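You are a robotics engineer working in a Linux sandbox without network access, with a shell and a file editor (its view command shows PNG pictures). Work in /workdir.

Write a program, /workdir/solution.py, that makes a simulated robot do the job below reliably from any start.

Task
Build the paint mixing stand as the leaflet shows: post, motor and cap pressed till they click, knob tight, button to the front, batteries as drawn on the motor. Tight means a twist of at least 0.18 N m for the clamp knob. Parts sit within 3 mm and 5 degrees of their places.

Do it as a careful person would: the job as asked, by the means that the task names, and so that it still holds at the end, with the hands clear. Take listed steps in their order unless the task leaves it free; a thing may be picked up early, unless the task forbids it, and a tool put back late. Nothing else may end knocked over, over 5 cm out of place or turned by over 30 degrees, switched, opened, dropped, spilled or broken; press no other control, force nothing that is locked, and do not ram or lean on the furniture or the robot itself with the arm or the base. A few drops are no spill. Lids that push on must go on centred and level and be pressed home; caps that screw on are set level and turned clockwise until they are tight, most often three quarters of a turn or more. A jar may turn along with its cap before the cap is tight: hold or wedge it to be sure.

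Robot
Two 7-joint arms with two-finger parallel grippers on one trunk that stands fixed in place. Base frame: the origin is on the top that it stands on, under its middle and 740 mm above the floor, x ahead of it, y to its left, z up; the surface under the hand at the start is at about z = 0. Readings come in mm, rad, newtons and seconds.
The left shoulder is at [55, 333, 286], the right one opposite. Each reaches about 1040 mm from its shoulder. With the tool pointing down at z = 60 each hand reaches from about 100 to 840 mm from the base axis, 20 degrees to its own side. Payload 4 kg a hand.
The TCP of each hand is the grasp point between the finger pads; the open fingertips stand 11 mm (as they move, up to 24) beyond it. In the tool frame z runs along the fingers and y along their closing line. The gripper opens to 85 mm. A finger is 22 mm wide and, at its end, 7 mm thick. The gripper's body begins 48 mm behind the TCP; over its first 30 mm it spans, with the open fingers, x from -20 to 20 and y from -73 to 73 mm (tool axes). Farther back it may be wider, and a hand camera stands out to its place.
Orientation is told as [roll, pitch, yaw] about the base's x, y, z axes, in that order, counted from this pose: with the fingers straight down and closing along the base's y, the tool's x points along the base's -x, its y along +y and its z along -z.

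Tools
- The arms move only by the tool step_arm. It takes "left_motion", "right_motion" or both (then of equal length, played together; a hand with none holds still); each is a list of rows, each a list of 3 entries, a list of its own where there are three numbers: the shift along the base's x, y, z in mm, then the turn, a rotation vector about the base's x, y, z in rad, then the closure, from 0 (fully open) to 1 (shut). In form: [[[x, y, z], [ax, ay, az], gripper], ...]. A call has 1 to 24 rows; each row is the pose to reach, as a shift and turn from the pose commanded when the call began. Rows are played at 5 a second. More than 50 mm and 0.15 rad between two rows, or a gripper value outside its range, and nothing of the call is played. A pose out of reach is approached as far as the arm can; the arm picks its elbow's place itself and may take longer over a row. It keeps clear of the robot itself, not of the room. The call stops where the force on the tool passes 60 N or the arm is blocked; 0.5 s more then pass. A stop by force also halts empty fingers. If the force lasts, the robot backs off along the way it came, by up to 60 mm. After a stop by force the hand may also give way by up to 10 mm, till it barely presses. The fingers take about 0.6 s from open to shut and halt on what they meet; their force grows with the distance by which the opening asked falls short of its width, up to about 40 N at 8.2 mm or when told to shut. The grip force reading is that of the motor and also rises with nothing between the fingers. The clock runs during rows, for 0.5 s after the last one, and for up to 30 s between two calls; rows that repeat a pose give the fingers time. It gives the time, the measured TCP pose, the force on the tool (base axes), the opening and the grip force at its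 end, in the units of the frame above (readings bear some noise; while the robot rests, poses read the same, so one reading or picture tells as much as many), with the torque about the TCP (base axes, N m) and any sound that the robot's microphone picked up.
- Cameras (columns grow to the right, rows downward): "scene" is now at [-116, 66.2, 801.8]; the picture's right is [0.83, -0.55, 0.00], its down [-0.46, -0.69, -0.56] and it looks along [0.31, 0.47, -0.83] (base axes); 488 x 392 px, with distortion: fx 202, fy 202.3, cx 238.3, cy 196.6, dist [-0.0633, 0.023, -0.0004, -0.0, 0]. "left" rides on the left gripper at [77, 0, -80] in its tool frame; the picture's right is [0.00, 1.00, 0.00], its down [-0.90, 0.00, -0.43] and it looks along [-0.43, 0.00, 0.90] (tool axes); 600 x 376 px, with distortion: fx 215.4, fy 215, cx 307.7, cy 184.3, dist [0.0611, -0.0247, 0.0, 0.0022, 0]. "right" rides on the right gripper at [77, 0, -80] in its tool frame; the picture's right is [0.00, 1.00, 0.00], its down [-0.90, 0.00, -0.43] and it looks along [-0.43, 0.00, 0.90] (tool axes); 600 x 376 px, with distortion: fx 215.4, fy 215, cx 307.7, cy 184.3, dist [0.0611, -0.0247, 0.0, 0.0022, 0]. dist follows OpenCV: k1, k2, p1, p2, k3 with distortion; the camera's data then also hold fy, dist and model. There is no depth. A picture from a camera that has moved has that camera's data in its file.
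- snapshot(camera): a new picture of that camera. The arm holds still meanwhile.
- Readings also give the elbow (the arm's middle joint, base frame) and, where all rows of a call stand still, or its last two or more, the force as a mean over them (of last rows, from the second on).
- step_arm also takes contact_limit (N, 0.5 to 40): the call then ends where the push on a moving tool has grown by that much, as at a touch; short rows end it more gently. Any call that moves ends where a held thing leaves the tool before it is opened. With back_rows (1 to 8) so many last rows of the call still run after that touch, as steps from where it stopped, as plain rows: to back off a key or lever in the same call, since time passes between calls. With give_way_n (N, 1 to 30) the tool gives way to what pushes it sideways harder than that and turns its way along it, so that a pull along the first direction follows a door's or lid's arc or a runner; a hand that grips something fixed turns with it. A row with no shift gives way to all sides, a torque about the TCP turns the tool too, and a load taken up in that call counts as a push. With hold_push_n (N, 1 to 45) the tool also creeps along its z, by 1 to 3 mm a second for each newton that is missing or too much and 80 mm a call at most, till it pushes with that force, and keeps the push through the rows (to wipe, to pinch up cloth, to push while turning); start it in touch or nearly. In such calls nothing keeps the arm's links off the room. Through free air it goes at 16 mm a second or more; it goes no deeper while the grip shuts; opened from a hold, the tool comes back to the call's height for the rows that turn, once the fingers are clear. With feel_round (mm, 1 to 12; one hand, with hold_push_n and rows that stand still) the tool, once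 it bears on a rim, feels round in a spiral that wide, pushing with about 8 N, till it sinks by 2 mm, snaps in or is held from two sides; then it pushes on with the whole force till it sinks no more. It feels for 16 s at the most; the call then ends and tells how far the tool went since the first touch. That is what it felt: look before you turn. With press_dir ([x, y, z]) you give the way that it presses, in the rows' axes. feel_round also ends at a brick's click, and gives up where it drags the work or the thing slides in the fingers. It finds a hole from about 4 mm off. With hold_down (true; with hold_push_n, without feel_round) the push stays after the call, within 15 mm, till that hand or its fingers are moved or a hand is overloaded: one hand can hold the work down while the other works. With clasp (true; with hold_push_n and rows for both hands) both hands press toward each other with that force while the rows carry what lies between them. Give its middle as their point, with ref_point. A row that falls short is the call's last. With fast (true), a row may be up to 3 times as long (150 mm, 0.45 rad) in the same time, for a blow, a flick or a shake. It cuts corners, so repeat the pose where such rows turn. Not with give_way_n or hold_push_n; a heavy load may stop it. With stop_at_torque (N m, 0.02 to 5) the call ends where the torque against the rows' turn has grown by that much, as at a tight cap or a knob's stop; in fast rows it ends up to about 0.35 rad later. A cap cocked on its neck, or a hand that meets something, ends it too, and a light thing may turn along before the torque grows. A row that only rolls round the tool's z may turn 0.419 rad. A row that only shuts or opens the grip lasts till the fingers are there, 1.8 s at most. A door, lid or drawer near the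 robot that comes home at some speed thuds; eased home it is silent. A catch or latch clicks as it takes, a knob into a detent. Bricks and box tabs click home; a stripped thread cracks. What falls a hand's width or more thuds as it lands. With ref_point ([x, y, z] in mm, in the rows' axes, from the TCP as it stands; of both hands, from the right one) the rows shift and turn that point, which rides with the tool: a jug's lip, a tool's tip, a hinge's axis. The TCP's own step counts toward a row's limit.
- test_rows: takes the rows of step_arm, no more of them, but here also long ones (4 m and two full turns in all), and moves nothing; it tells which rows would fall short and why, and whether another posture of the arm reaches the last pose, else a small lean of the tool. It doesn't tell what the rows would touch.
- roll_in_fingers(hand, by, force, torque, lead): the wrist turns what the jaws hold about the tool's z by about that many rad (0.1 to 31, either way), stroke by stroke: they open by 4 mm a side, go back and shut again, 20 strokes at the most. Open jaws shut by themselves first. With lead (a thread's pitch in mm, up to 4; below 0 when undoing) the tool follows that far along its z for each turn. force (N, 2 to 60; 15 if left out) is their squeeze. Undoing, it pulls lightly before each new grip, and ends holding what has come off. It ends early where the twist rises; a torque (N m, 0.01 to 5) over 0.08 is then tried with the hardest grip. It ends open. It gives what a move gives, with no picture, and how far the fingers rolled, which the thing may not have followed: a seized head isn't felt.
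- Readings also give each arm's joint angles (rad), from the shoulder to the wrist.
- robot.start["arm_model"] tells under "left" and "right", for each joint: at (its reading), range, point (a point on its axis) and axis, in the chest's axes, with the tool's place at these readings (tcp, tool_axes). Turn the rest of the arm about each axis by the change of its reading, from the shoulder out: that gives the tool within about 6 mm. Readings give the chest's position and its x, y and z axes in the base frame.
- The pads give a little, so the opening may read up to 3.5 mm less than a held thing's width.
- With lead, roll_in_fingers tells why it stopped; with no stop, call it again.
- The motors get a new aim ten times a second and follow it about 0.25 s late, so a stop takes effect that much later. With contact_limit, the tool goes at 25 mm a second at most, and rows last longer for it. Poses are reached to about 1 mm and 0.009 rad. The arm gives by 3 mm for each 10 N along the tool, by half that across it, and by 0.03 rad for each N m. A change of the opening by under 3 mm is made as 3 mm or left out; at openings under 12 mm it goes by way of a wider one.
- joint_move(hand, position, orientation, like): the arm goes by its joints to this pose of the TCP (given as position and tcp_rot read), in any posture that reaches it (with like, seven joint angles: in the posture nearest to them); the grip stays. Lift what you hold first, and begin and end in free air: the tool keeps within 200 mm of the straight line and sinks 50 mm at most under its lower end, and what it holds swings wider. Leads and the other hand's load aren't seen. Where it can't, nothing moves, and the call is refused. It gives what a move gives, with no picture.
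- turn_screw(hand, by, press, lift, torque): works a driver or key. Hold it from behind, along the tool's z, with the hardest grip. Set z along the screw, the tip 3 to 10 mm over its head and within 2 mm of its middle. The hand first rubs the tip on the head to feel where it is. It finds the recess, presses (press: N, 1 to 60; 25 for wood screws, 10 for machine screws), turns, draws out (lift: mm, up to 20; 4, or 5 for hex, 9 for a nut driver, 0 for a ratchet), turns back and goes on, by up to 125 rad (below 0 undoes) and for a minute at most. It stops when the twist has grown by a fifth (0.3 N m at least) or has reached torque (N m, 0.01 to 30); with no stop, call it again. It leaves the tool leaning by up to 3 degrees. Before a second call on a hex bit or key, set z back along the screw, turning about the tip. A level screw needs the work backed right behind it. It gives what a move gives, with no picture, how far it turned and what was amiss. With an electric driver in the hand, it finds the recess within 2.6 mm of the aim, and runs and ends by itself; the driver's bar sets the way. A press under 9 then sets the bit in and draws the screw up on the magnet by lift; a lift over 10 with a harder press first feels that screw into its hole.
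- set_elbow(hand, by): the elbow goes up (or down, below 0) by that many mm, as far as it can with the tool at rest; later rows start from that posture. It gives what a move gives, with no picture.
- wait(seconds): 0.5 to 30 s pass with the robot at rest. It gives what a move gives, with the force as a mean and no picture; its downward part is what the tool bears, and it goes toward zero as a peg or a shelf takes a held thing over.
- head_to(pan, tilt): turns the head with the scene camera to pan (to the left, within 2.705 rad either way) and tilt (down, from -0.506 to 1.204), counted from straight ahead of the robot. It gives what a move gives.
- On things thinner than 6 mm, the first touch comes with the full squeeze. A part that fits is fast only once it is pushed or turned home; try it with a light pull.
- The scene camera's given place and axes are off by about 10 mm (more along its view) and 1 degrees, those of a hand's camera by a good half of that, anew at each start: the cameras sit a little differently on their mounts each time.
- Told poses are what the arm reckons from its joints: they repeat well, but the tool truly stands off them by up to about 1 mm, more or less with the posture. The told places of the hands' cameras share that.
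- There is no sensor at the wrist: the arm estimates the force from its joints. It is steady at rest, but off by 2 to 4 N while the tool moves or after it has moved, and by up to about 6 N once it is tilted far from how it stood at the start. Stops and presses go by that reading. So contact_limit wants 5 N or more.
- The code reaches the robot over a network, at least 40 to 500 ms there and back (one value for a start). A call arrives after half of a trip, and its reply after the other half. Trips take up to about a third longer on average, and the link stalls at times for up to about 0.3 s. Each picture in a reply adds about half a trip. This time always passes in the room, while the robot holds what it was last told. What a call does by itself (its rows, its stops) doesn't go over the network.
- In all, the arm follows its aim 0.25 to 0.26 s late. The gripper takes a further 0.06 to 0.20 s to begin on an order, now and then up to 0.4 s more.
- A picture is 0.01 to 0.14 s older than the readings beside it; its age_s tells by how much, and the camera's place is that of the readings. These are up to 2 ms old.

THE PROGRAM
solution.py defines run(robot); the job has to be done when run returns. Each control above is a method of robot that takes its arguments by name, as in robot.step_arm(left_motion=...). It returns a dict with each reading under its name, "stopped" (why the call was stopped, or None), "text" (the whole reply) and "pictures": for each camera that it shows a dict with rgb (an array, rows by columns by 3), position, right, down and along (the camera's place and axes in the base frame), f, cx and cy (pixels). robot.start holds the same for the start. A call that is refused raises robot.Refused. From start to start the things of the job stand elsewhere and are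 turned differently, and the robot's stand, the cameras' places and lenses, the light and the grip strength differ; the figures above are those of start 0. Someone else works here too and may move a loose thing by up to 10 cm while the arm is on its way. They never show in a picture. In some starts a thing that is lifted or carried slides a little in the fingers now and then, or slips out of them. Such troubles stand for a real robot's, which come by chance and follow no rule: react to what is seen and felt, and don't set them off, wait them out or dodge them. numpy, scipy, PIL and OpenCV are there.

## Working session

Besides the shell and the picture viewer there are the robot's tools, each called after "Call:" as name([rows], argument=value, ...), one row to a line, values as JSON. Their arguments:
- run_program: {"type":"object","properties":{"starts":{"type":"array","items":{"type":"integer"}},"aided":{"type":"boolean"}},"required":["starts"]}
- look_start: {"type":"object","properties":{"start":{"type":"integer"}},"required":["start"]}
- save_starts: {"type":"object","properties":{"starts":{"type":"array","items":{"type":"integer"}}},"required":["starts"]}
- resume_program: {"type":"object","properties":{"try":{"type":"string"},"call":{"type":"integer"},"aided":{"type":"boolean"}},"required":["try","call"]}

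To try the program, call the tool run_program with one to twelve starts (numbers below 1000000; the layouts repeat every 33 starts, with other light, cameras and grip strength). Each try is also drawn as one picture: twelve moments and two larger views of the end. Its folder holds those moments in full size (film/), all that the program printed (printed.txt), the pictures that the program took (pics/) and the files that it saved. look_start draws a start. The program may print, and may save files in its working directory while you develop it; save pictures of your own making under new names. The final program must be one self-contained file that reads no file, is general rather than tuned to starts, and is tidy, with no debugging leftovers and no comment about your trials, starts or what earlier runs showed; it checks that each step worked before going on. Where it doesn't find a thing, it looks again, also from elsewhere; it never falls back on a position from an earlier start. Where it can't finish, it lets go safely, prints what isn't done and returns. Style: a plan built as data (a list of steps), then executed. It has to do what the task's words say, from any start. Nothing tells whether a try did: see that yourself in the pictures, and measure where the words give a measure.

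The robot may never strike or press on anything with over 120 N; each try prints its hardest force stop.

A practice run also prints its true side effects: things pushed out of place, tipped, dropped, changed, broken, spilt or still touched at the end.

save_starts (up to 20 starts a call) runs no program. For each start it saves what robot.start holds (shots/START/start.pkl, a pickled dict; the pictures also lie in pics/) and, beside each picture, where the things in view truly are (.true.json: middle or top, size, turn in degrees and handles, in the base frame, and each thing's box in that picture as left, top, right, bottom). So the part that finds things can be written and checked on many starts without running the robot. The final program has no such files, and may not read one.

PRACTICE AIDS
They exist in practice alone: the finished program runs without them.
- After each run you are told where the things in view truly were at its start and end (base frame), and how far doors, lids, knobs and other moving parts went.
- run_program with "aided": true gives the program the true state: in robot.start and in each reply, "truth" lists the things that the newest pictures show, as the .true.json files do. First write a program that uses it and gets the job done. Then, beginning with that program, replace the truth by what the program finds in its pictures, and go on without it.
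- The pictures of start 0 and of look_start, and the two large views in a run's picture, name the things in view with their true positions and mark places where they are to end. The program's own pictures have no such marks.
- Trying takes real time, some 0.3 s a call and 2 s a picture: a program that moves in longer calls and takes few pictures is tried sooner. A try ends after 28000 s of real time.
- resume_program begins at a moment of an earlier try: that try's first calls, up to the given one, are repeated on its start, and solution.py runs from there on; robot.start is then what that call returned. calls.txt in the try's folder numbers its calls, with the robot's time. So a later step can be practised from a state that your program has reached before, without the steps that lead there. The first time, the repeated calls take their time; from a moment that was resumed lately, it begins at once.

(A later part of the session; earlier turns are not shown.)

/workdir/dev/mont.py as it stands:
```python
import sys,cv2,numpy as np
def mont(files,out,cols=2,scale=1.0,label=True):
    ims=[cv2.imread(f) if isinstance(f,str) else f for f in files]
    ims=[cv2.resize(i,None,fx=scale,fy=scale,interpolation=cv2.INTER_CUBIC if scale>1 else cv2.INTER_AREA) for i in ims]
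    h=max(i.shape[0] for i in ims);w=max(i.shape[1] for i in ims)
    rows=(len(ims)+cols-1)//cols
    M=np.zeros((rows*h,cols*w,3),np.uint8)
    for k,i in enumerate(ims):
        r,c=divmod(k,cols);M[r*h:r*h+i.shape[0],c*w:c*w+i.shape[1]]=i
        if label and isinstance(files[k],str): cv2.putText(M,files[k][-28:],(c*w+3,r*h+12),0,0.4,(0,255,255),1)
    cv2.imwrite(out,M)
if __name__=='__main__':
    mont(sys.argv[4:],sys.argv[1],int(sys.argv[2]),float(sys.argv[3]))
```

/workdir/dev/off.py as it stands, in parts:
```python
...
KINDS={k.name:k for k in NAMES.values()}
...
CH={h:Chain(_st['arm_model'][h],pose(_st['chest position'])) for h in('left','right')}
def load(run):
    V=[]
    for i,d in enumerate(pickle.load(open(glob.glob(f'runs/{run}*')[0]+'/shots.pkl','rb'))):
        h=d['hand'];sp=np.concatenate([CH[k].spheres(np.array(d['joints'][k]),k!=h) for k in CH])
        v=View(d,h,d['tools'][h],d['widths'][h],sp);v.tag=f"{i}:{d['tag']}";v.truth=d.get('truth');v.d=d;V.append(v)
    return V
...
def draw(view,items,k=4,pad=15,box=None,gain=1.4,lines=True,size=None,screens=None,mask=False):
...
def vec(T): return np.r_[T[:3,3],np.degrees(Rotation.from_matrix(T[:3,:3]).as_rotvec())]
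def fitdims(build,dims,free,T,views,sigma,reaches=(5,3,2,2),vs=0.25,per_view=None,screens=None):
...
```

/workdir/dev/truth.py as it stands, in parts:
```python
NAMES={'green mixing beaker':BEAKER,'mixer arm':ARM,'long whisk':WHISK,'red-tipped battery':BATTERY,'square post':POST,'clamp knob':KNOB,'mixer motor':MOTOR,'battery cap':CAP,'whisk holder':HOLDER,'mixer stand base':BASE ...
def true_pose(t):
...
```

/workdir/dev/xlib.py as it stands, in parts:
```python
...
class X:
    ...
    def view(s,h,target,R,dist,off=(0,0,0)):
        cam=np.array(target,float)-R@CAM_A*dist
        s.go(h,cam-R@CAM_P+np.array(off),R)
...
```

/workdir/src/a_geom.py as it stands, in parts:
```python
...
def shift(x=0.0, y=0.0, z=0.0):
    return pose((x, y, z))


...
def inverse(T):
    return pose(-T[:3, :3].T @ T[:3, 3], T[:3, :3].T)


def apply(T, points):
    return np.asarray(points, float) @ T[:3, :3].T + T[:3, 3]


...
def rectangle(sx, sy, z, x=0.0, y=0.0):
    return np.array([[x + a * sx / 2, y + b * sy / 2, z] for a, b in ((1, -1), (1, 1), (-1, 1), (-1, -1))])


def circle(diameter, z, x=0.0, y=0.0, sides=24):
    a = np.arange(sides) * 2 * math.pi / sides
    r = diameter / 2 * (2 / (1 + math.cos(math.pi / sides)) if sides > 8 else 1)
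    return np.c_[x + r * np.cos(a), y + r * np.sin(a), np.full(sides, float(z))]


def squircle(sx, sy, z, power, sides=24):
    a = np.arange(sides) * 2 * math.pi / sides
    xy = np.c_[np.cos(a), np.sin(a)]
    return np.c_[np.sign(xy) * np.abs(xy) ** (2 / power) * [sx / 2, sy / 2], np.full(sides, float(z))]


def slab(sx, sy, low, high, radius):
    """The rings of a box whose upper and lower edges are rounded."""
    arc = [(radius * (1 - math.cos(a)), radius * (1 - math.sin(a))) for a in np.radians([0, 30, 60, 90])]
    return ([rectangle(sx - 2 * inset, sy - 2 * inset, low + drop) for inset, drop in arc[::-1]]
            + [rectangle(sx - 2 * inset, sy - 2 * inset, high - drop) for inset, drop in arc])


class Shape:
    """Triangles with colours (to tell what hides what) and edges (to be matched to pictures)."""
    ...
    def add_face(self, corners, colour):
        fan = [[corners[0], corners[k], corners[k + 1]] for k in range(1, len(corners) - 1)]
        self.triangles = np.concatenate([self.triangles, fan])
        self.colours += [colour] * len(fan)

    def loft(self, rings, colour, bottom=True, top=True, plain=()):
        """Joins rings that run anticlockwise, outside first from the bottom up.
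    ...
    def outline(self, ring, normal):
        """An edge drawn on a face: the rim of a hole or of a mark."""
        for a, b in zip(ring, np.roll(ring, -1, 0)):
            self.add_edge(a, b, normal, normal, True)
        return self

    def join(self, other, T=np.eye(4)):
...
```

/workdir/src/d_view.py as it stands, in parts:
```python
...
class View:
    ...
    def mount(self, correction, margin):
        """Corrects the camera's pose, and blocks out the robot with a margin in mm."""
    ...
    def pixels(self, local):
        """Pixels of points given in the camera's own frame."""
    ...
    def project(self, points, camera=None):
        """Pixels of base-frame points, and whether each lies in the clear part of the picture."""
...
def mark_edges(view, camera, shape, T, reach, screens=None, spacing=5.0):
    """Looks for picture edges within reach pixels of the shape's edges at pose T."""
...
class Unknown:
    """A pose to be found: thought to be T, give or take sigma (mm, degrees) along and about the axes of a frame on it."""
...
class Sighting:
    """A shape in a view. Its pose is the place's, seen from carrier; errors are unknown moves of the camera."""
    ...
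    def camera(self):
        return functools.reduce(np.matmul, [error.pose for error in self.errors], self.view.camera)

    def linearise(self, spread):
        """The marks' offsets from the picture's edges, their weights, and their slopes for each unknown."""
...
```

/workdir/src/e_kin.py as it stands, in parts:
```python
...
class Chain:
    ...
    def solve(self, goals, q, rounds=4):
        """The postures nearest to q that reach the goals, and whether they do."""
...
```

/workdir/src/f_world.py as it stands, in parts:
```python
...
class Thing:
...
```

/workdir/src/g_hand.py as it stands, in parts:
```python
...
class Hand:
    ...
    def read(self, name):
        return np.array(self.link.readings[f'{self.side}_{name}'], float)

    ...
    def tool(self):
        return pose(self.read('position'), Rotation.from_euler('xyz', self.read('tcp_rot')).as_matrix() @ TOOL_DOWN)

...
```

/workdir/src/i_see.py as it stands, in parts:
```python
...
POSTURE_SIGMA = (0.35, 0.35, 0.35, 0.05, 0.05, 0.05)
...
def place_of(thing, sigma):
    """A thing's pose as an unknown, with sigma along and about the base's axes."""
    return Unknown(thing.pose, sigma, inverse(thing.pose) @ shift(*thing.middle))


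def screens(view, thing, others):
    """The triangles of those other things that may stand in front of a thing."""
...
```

View /workdir/dev/m.png

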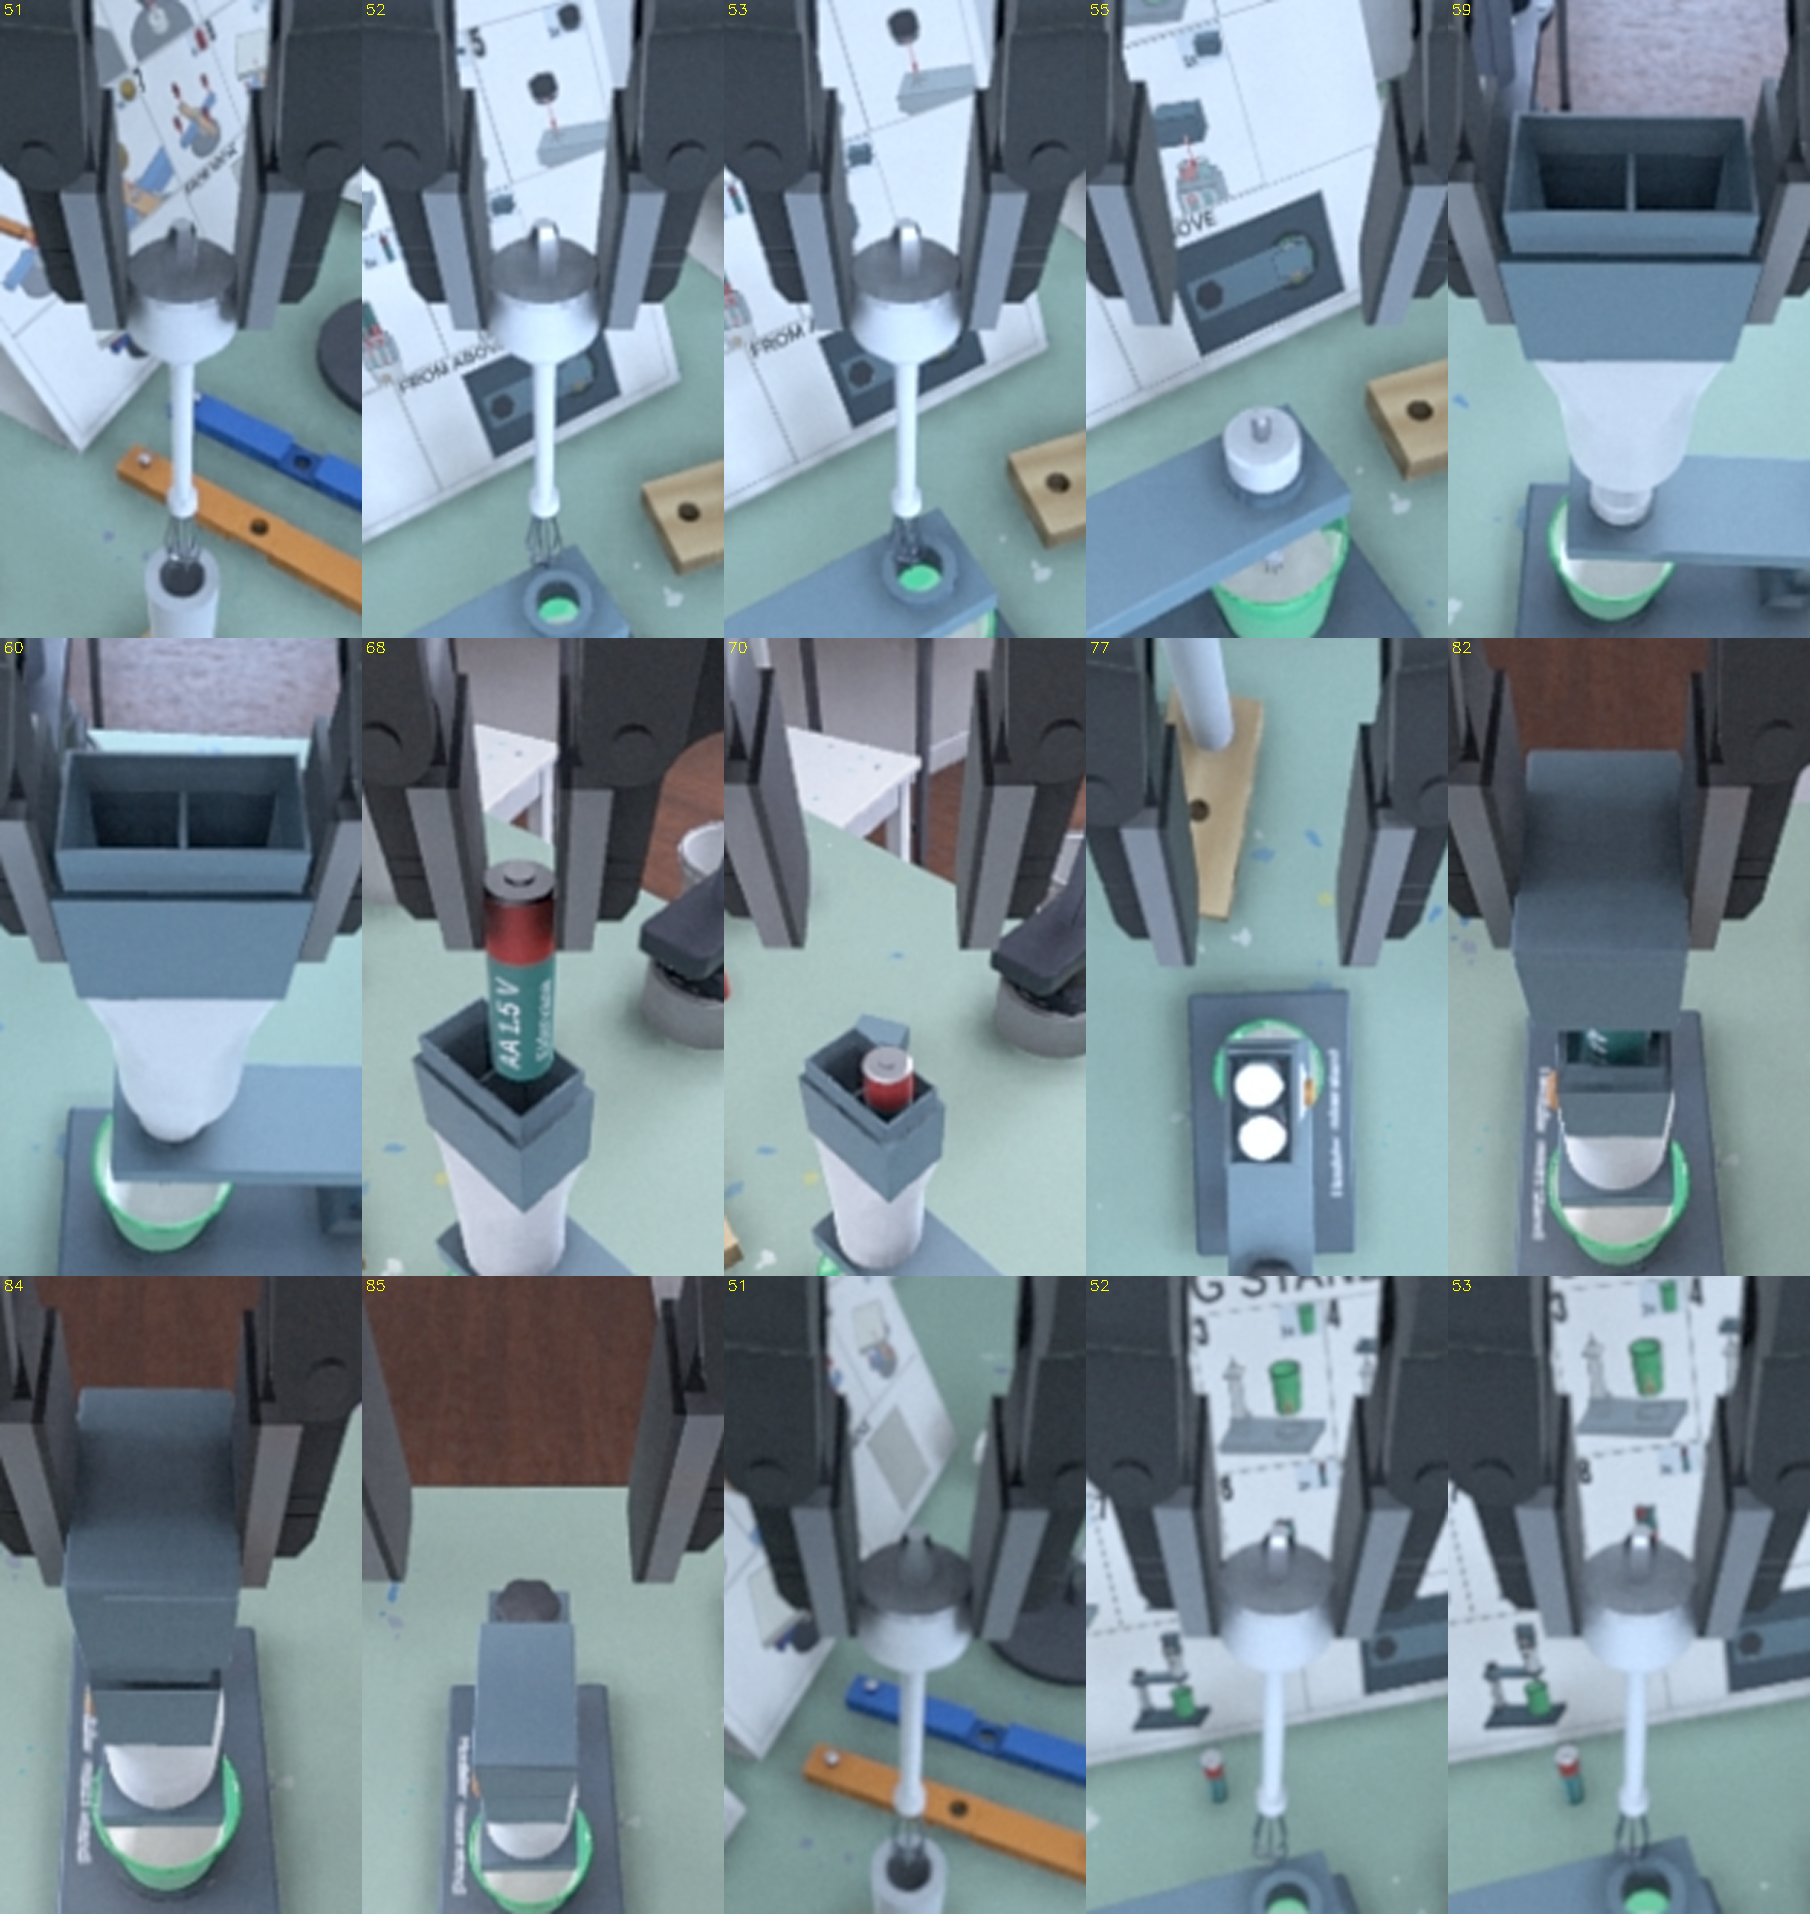

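```bash
cd /workdir && cat > dev/joint.py <<'E'
exec(open('dev/off.py').read())
def b_base(L=183.2,W=109.8,r=2.8,so=32.45,si=20.7,sh=48,sx=-60,ro=61,ri=53.6,rh=26,rx=40,z0=.5,H=18):
    s=Shape().loft(slab(L,W,z0,H,r),'navy')
    s.loft([rectangle(so,so,H,sx),rectangle(so,so,sh,sx),rectangle(si,si,sh,sx),rectangle(si,si,H+.1,sx)],'navy',False,False,plain=(3,))
    return s.loft([circle(ro,H,rx),circle(ro,rh,rx),circle(ri,rh,rx),circle(ri,H+.1,rx)],'navy',False,False)
def b_post(a=20,f=32.2,f0=107,f1=110,b=14.4,b1=121.4,c=10.8,c1=123.2,d=6,H=136):
    s=Shape().loft([rectangle(w,w,z) for w,z in [(a,0),(a,f0),(f,f0),(f,f1),(b,f1),(b,b1),(c,c1)]],'steel')
    return s.loft([circle(d,c1,sides=12),circle(d,H,sides=12)],'steel',bottom=False)
def b_beaker(d0=50,d1=58.7,H=78,di=56,dp=51,hp=35):
    s=Shape().loft([circle(d0,0),circle(d1,H),circle(di,H),circle(dp,hp)],'green',top=False,plain=(3,));s.add_face(circle(dp,hp),'paint');return s
def b_arm(L=140,W=41.5,H=14.3,q=15.1,qx=-50.3,co=26.85,ci=17.5,ch=20.5,cx=49.5):
    s=Shape().loft([rectangle(L,W,0),rectangle(L,W,H)],'slate').outline(rectangle(q,q,H,qx),Z)
    return s.loft([circle(co,H,cx),circle(co,ch,cx)],'slate',bottom=False).outline(circle(ci,ch,cx),Z)
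def b_knob(d0=25,h0=4,d=29,h1=16.5,d2=24,H=19):
    return Shape().loft([circle(d0,0),circle(d0,h0),circle(d,h0),circle(d,h1),circle(d2,H)],'black',plain=(1,4))
def b_whisk(d=23.2,h0=118,h1=131,t=5.5,H=142,sd=7,ud=11,u0=28,u1=38):
    s=Shape().loft([circle(d,h0),circle(d,h1)],'white').loft([circle(t,h1,sides=12),circle(t,H,sides=12)],'steel',bottom=False)
    return s.loft([circle(ud,u0,sides=12),circle(ud,u1,sides=12)],'white').loft([circle(sd,u1,sides=12),circle(sd,h0,sides=12)],'white',False,False,plain=(0,1))
def b_motor(d0=36,d1=36.2,h1=35,sx=41.5,sy=25.7,h2=64,L=42,W=26.2,h3=93.8,l=37.4,w=21.8,H=102,li=35,wi=19.4):
    s=Shape().loft([circle(d0,0),circle(d1,h1),squircle(sx,sy,h2,8)],'white',top=False,plain=(1,2)).outline(circle(27.7,0),-Z)
    s.loft([rectangle(L,W,h2),rectangle(L,W,h3)],'slate')
    return s.loft([rectangle(l,w,h3),rectangle(l,w,H)],'slate',bottom=False).outline(rectangle(li,wi,H),Z)
def b_battery(d=13.7,h1=34.3,H=48.3):
    return Shape().loft([circle(d,z,sides=16) for z in (0,h1,H)],['teal','red'])
def b_cap(L=42,W=26,H=24.5): return Shape().loft([rectangle(L,W,0),rectangle(L,W,H)],'slate')
def b_holder(L=140,W=60,H=23.6,d=28,x=47,T=148):
    return Shape().loft([rectangle(L,W,0),rectangle(L,W,H)],'wood').loft([circle(d,H,x),circle(d,T,x)],'white',bottom=False)
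import inspect
BUILD={k:globals()['b_'+k] for k in KINDS}
DIMS={k:{n:p.default for n,p in inspect.signature(f).parameters.items()} for k,f in BUILD.items()}
D0={k:dict(v) for k,v in DIMS.items()}
PRIOR={('base','H'):.05,('base','ro'):.15,('base','rx'):.2,('base','sx'):.2,('whisk','H'):.3,('whisk','u0'):5,('whisk','u1'):5,('post','H'):.3,('motor','H'):.3,('knob','h0'):.5}
FOOT={'post':18,'beaker':18,'arm':128,'knob':142.2,'whisk':30.3,'motor':142.6,'battery':None,'cap':None}
def instances(V):
    out={};n=len(V)
    first=next(i for i,v in enumerate(V) if v.d['things'] and 'look_at' not in v.tag)
    for i,v in enumerate(V):
        nxt=V[min(max(i+1,first),n-1)].d
        ths=v.d['things'] if i>=first else V[first].d['things']
        for j,(k,T,f) in enumerate(ths):
            kind=KINDS[k];mid=apply(T,kind.middle)
            held=v.d['load'] and v.d['load'][0]==k and (k!='battery' or (T[2,2]*(v.tool@v.d['load'][1])[2,2]>0))
            if held:
                G=nxt['load'][1] if nxt['load'] else v.d['load'][1]
                out[(j,'h',i)]=[k,Unknown(G,(1,.3,1,.3,2,.6),inverse(G)),[v],True];continue
            c=[t for t in v.truth if NAMES.get(t['name']) is kind]
            if not c: continue
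            t=min(c,key=lambda t:np.linalg.norm(t['centre']-mid))
            if np.linalg.norm(t['centre']-mid)>5 or (t['tilt']%180)>1 and not 80<t['tilt']<105: continue
            key=(j,tuple(np.round(np.array(t['centre'])/4)),round(t['yaw']/3))
            if key not in out:
                if t['tilt']%180<=1:
                    P=true_pose(t) if kind.symmetry<=4 or True else T
                    z=t['foot_top_z'][0]
                    if z>10 and FOOT.get(k) and t['tilt']<2: P[2,3]=FOOT[k]
                else: P=T
                out[key]=[k,place_of(Thing(kind,P),(1,1,.1 if P[2,3]<20 else .5,.05,.05,1)),[],False]
            if np.linalg.norm(v.camera[:3,3]-mid)<420: out[key][2].append(v)
    return list(out.values())
def joint(runs,reaches=(4,3,2,2,2),free=None):
    S=[];Ms=[]
    for run in runs:
        V=load(run);cal=V[-1].d['mounts'];M={h:Unknown(np.eye(4),[3,3,3,.4,.4,.4]) for h in CH};Ms.append((run,cal,M,V))
        for v in V: v.mount(cal[v.side],1.5);v.sh=Unknown(np.eye(4),POSTURE_SIGMA)
        for k,U,vs,held in instances(V):
            for v in vs:
                ths=[Thing(KINDS[a],v.tool@v.d['load'][1] if v.d['load'] and v.d['load'][0]==a and not f and (a!='battery' or T[2,2]*(v.tool@v.d['load'][1])[2,2]>0) else T) for a,T,f in (v.d['things'] or [w for w in V if w.d['things']][0].d['things'])]
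                me=Thing(KINDS[k],(v.tool if held else np.eye(4))@U.pose);ths=[t for t in ths if not(t.kind is me.kind and np.linalg.norm(t.middle-me.middle)<9)]
                s=Sighting(v,None,U,screens(v,me,ths),(M[v.side],) if held else (M[v.side],v.sh),v.tool if held else np.eye(4));s.k=k;S.append(s)
    us=list(dict.fromkeys(u for s in S for u in (s.place,*s.errors)));ui={u:6*i for i,u in enumerate(us)};n=6*len(us)
    names=[(k,a) for k in DIMS for a in DIMS[k]];di={x:n+i for i,x in enumerate(names)};N=n+len(names)
    sig=np.array([PRIOR.get(x,1.0) for x in names])
    for reach in reaches:
        sh={k:BUILD[k](**DIMS[k]) for k in DIMS}
        dE={k:np.array([(BUILD[k](**{**DIMS[k],a:DIMS[k][a]+1e-3}).ends-sh[k].ends)/1e-3 for a in DIMS[k]]) for k in DIMS}
        for s in S:
            s.marks=m=mark_edges(s.view,s.camera,sh[s.k],s.carrier@s.place.pose,reach,s.screens)
            if m: E=dE[s.k][:,m.edge];s.dP=E[:,:,0]+m.along[:,None]*(E[:,:,1]-E[:,:,0])
        for spread in np.geomspace(.7*reach,.3*reach,4):
            H=np.diag(np.r_[np.ones(n),1/sig**2]);g=-np.r_[np.concatenate([u.x for u in us]),np.array([DIMS[k][a]-D0[k][a] for k,a in names])/sig**2]
            for s in S:
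                if not s.marks: continue
                off,w,J=s.linearise(spread);C=inverse(s.camera)@s.carrier@s.place.pose;uv=s.view.pixels(apply(C,s.marks.points))
                Jd=np.einsum('aij,ij->ia',s.view.pixels(apply(C,s.marks.points+.01*s.dP))-uv,s.marks.normal)/.01
                J=np.c_[J,Jd];idx=np.r_[np.concatenate([ui[u]+np.arange(6) for u in (s.place,*s.errors)]),[di[s.k,a] for a in DIMS[s.k]]]
                H[np.ix_(idx,idx)]+=J.T@(J*w[:,None]);g[idx]+=J.T@(w*off)
            x=np.linalg.solve(H,g)
            for u in us: u.x=u.x+x[ui[u]:ui[u]+6]
            for k,a in names: DIMS[k][a]+=x[di[k,a]]
            for s in S:
                if s.marks: s.marks.points=s.marks.points+np.einsum('a,aij->ij',np.array([x[di[s.k,a]] for a in DIMS[s.k]]),s.dP)
    sd=np.sqrt(np.diag(np.linalg.inv(H)))
    for k in DIMS:
        ss=[s for s in S if s.k==k and s.marks];print(k,'%.2f'%(sum(s.support for s in ss)/max(sum(s.count for s in ss),1)),' '.join(f'{a}={DIMS[k][a]:.2f}({sd[di[k,a]]:.2f})' for a in DIMS[k]))
    for run,cal,M,V in Ms:
        print(run,{h:(vec(cal[h]@M[h].pose),vec(M[h].pose)[:3]) for h in M},np.sqrt(np.mean([vec(v.sh.pose)**2 for v in V],0)))
        for v in V: v.mount(cal[v.side]@M[v.side].pose,1.5)
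        pickle.dump({h:cal[h]@M[h].pose for h in M},open(f'dev/cal_{run}.pkl','wb'))
    return S,sh
if __name__=='__main__':
    S,sh=joint(eval(sys.argv[1]))
    ims=[]
    for k in sys.argv[2].split(','):
        ss=sorted([s for s in S if s.k==k and s.marks],key=lambda s:-s.count)
        for s in ss[:18:3]:
            cam=s.view.camera;s.view.camera=s.view.camera@(s.errors[1].pose if len(s.errors)>1 else np.eye(4))
            ims.append(draw(s.view,[(sh[k],s.carrier@s.place.pose)],size=300,gain=1.6,pad=6,screens=s.screens));s.view.camera=cam
    mont(ims,'dev/m.png',6)
E
time python dev/joint.py "['014_start22','014_start13','014_start26']" whisk,motor,post,knob,beaker
```

```text
beaker 0.78 d0=49.62(0.05) d1=58.23(0.03) H=78.21(0.07) di=58.19(0.03) dp=51.06(1.00) hp=34.99(1.00)
arm 0.82 L=140.22(0.05) W=41.15(0.02) H=14.10(0.03) q=15.07(0.05) qx=-50.50(0.04) co=26.96(0.03) ci=17.48(0.04) ch=20.28(0.04) cx=49.47(0.03)
whisk 0.73 d=22.87(0.09) h0=117.76(0.23) h1=131.38(0.19) t=5.66(0.09) H=141.48(0.19) sd=4.81(0.08) ud=10.37(0.21) u0=32.67(1.05) u1=42.71(0.87)
battery 0.79 d=13.48(0.02) h1=34.12(0.09) H=47.62(0.08)
post 0.71 a=20.05(0.02) f=32.16(0.03) f0=105.72(0.08) f1=109.74(0.08) b=14.30(0.05) b1=120.93(0.14) c=11.02(0.06) c1=123.26(0.08) d=5.69(0.04) H=136.05(0.10)
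knob 0.66 d0=25.86(0.20) h0=3.50(0.13) d=29.75(0.04) h1=16.59(0.11) d2=24.31(0.89) H=19.57(0.52)
motor 0.80 d0=36.12(0.06) d1=36.39(0.08) h1=33.31(0.51) sx=40.84(0.28) sy=27.27(0.21) h2=63.89(0.07) L=41.65(0.05) W=25.69(0.03) h3=93.11(0.07) l=35.90(0.05) w=19.98(0.03) H=102.18(0.06) li=35.66(0.06) wi=19.84(0.04)
cap 0.79 L=42.12(0.08) W=25.70(0.05) H=23.99(0.08)
holder 0.87 L=140.04(0.09) W=60.08(0.03) H=23.14(0.04) d=28.26(0.04) x=47.16(0.06) T=147.48(0.09)
base 0.71 L=183.00(0.05) W=109.59(0.04) r=2.84(0.08) so=32.43(0.03) si=20.54(0.06) sh=47.80(0.06) sx=-60.04(0.03) ro=61.89(0.04) ri=53.50(0.04) rh=25.77(0.05) rx=39.96(0.03) z0=1.12(0.09) H=17.87(0.04)
014_start22 {'left': (array([-4.18, -3.18, 10.69,  0.  ,  0.11, -0.27]), array([-0.29, -0.29,  0.45])), 'right': (array([ 0.64, -1.94, -0.55, -0.38,  0.03, -0.04]), array([-0.25, -0.35,  0.34]))} [0.3  0.23 0.22 0.04 0.04 0.04]
014_start13 {'left': (array([ 3.92, -0.66, -2.69,  0.15,  0.05, -0.63]), array([ 0.04, -0.06,  0.23])), 'right': (array([ 2.76,  6.24,  4.31,  0.37, -0.16, -0.38]), array([-0.12, -0.53, -0.02]))} [0.26 0.16 0.25 0.03 0.03 0.03]
014_start26 {'left': (array([ 1.99,  4.77, -1.57, -0.23,  0.72, -0.3 ]), array([-0.23, -0.39,  0.37])), 'right': (array([ 2.  ,  4.42,  1.66,  0.08, -0.56,  0.71]), array([-0.2 , -0.19,  0.12]))} [0.29 0.18 0.15 0.03 0.03 0.04]
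real	0m20.318s
user	0m19.019s
sys	0m1.237s
```

View /workdir/dev/m.png

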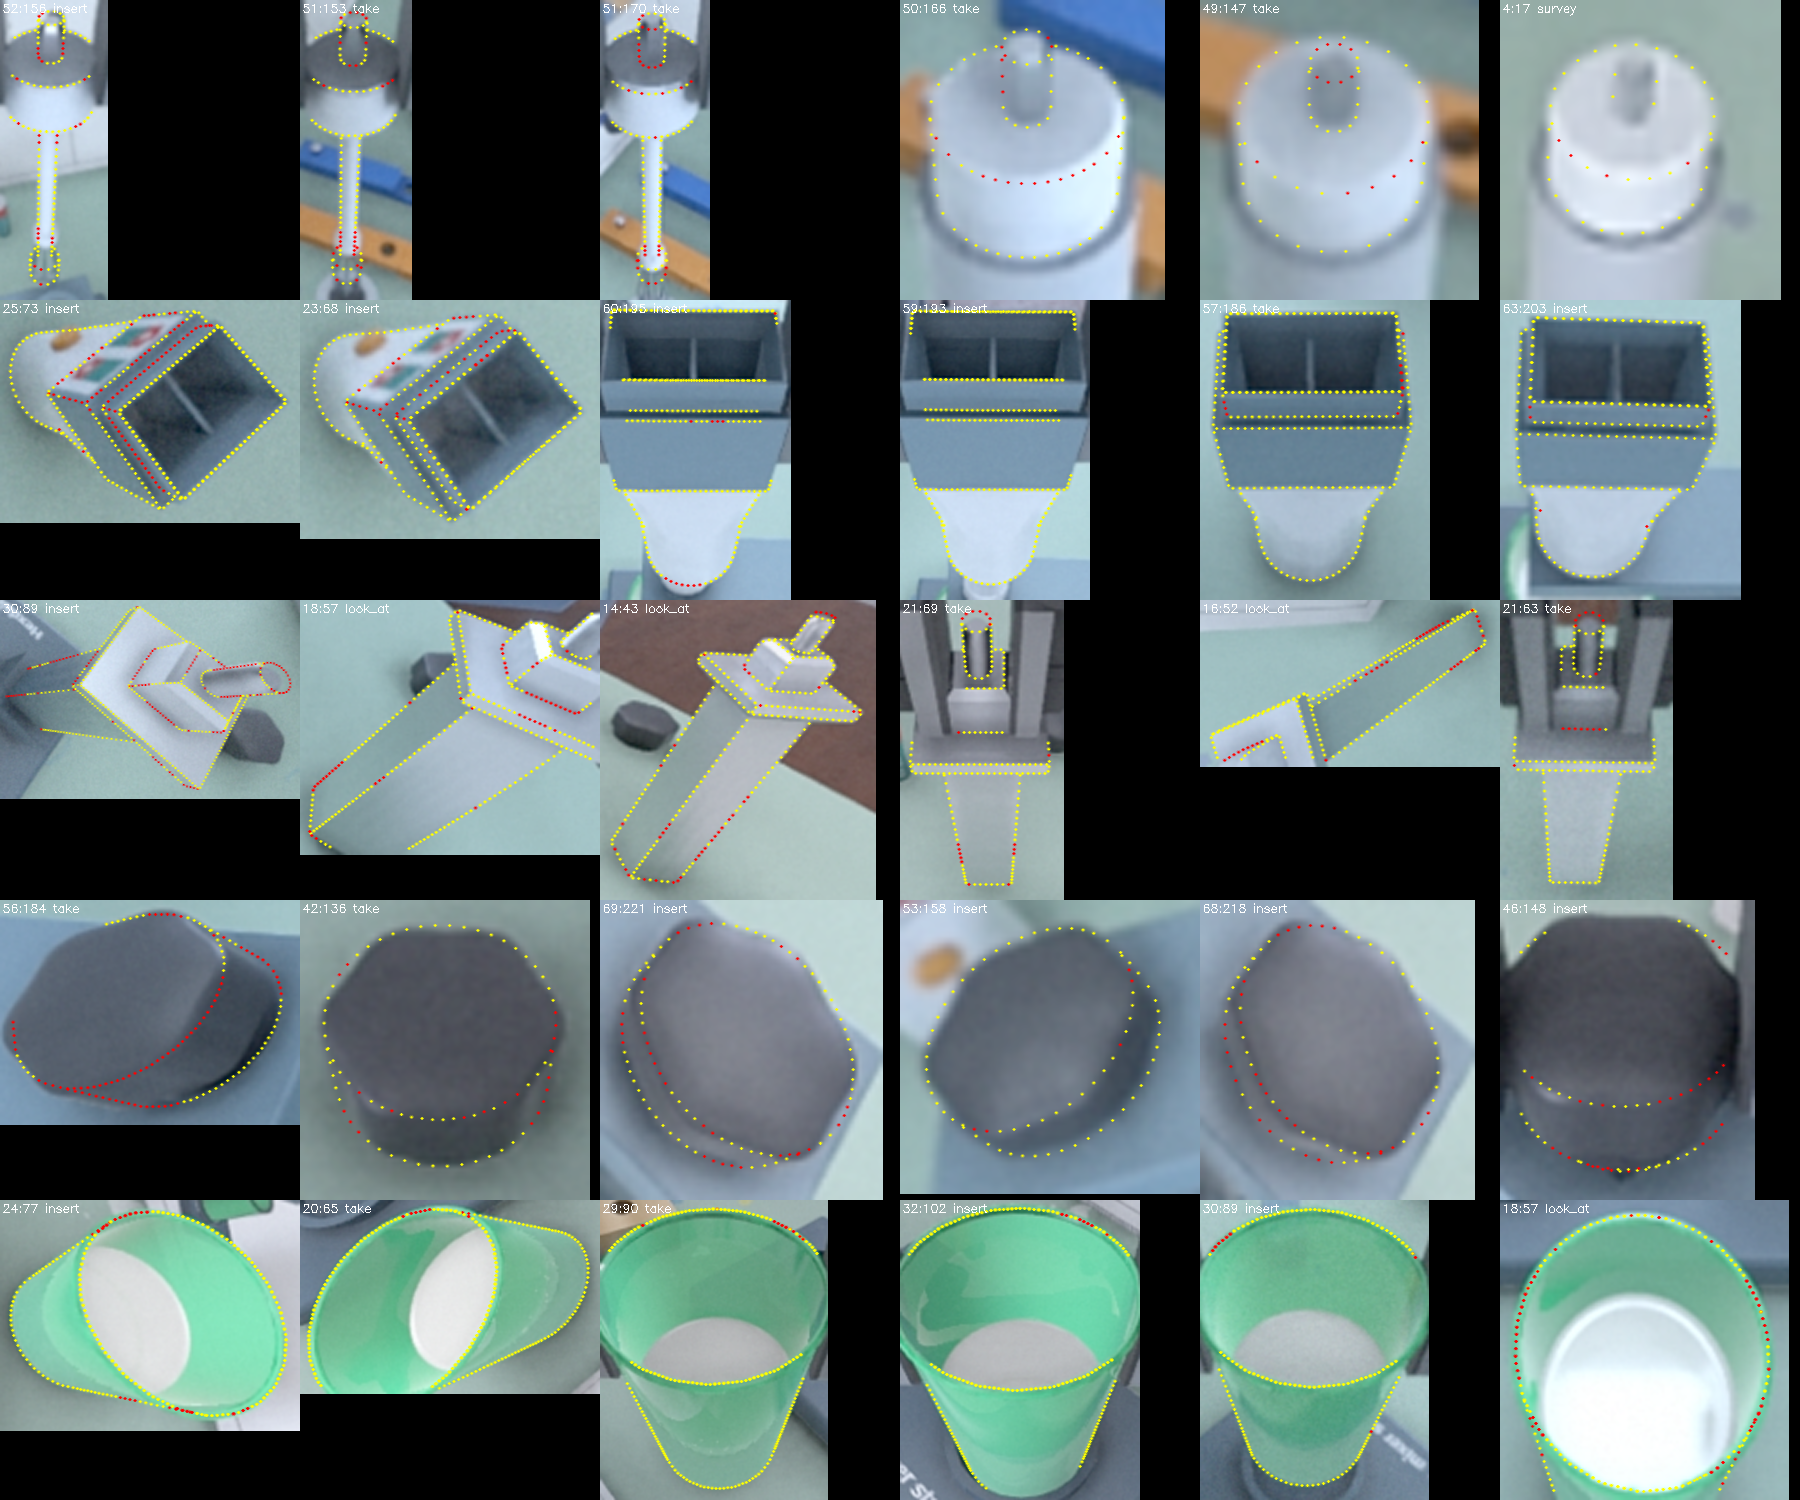

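```bash
cd /workdir && cat > dev/w1.py <<'E'
__name__='x';exec(open('dev/joint.py').read())
ims=[]
for run in ('014_start22','014_start13'):
    V=load(run);cal=pickle.load(open(f'dev/cal_{run}.pkl','rb'))
    for v in V: v.mount(cal[v.side],1.5)
    v=V[51];T=v.tool@v.d['load'][1]
    d=dict(d=22.87,h0=117.8,h1=131.3,t=5.66,H=141.5,sd=4.8,ud=10,u0=44,u1=52)
    d,P,_=fitdims(b_whisk,d,['ud','u0','u1','sd'],T@shift(z=0),[v],[.3,.3,.3,.1,.1,.1],reaches=(4,3,2,2),vs=.2)
    ims+=[draw(v,[(b_whisk(**d),P)],k=7,lines=l,pad=25) for l in (0,1)]
    for z in (0,10,20,30):
        uv=v.project(apply(P,circle(13,z)))[0];print(z,uv.min(0),uv.max(0))
mont(ims,'dev/m.png',4)
E
python dev/w1.py
```

```text
ud=9.06(0.46) u0=41.91(1.00) u1=47.87(0.83) sd=5.03(0.18) support 0.76
  pose [ 327.22 -136.49  160.37] yaw -57.55 lean 0.07
0 [300.68 129.56] [313.18 141.23]
10 [300.44 133.75] [313.39 145.66]
20 [300.19 138.26] [313.61 150.42]
30 [299.91 143.11] [313.85 155.54]
ud=9.08(0.49) u0=42.01(1.01) u1=48.84(1.03) sd=5.44(0.18) support 0.73
  pose [ 332.46 -142.02  160.31] yaw -68.70 lean 0.07
0 [299.7  122.98] [312.44 135.18]
10 [299.35 126.87] [312.56 139.37]
20 [298.97 131.07] [312.68 143.87]
30 [298.56 135.61] [312.82 148.72]
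```

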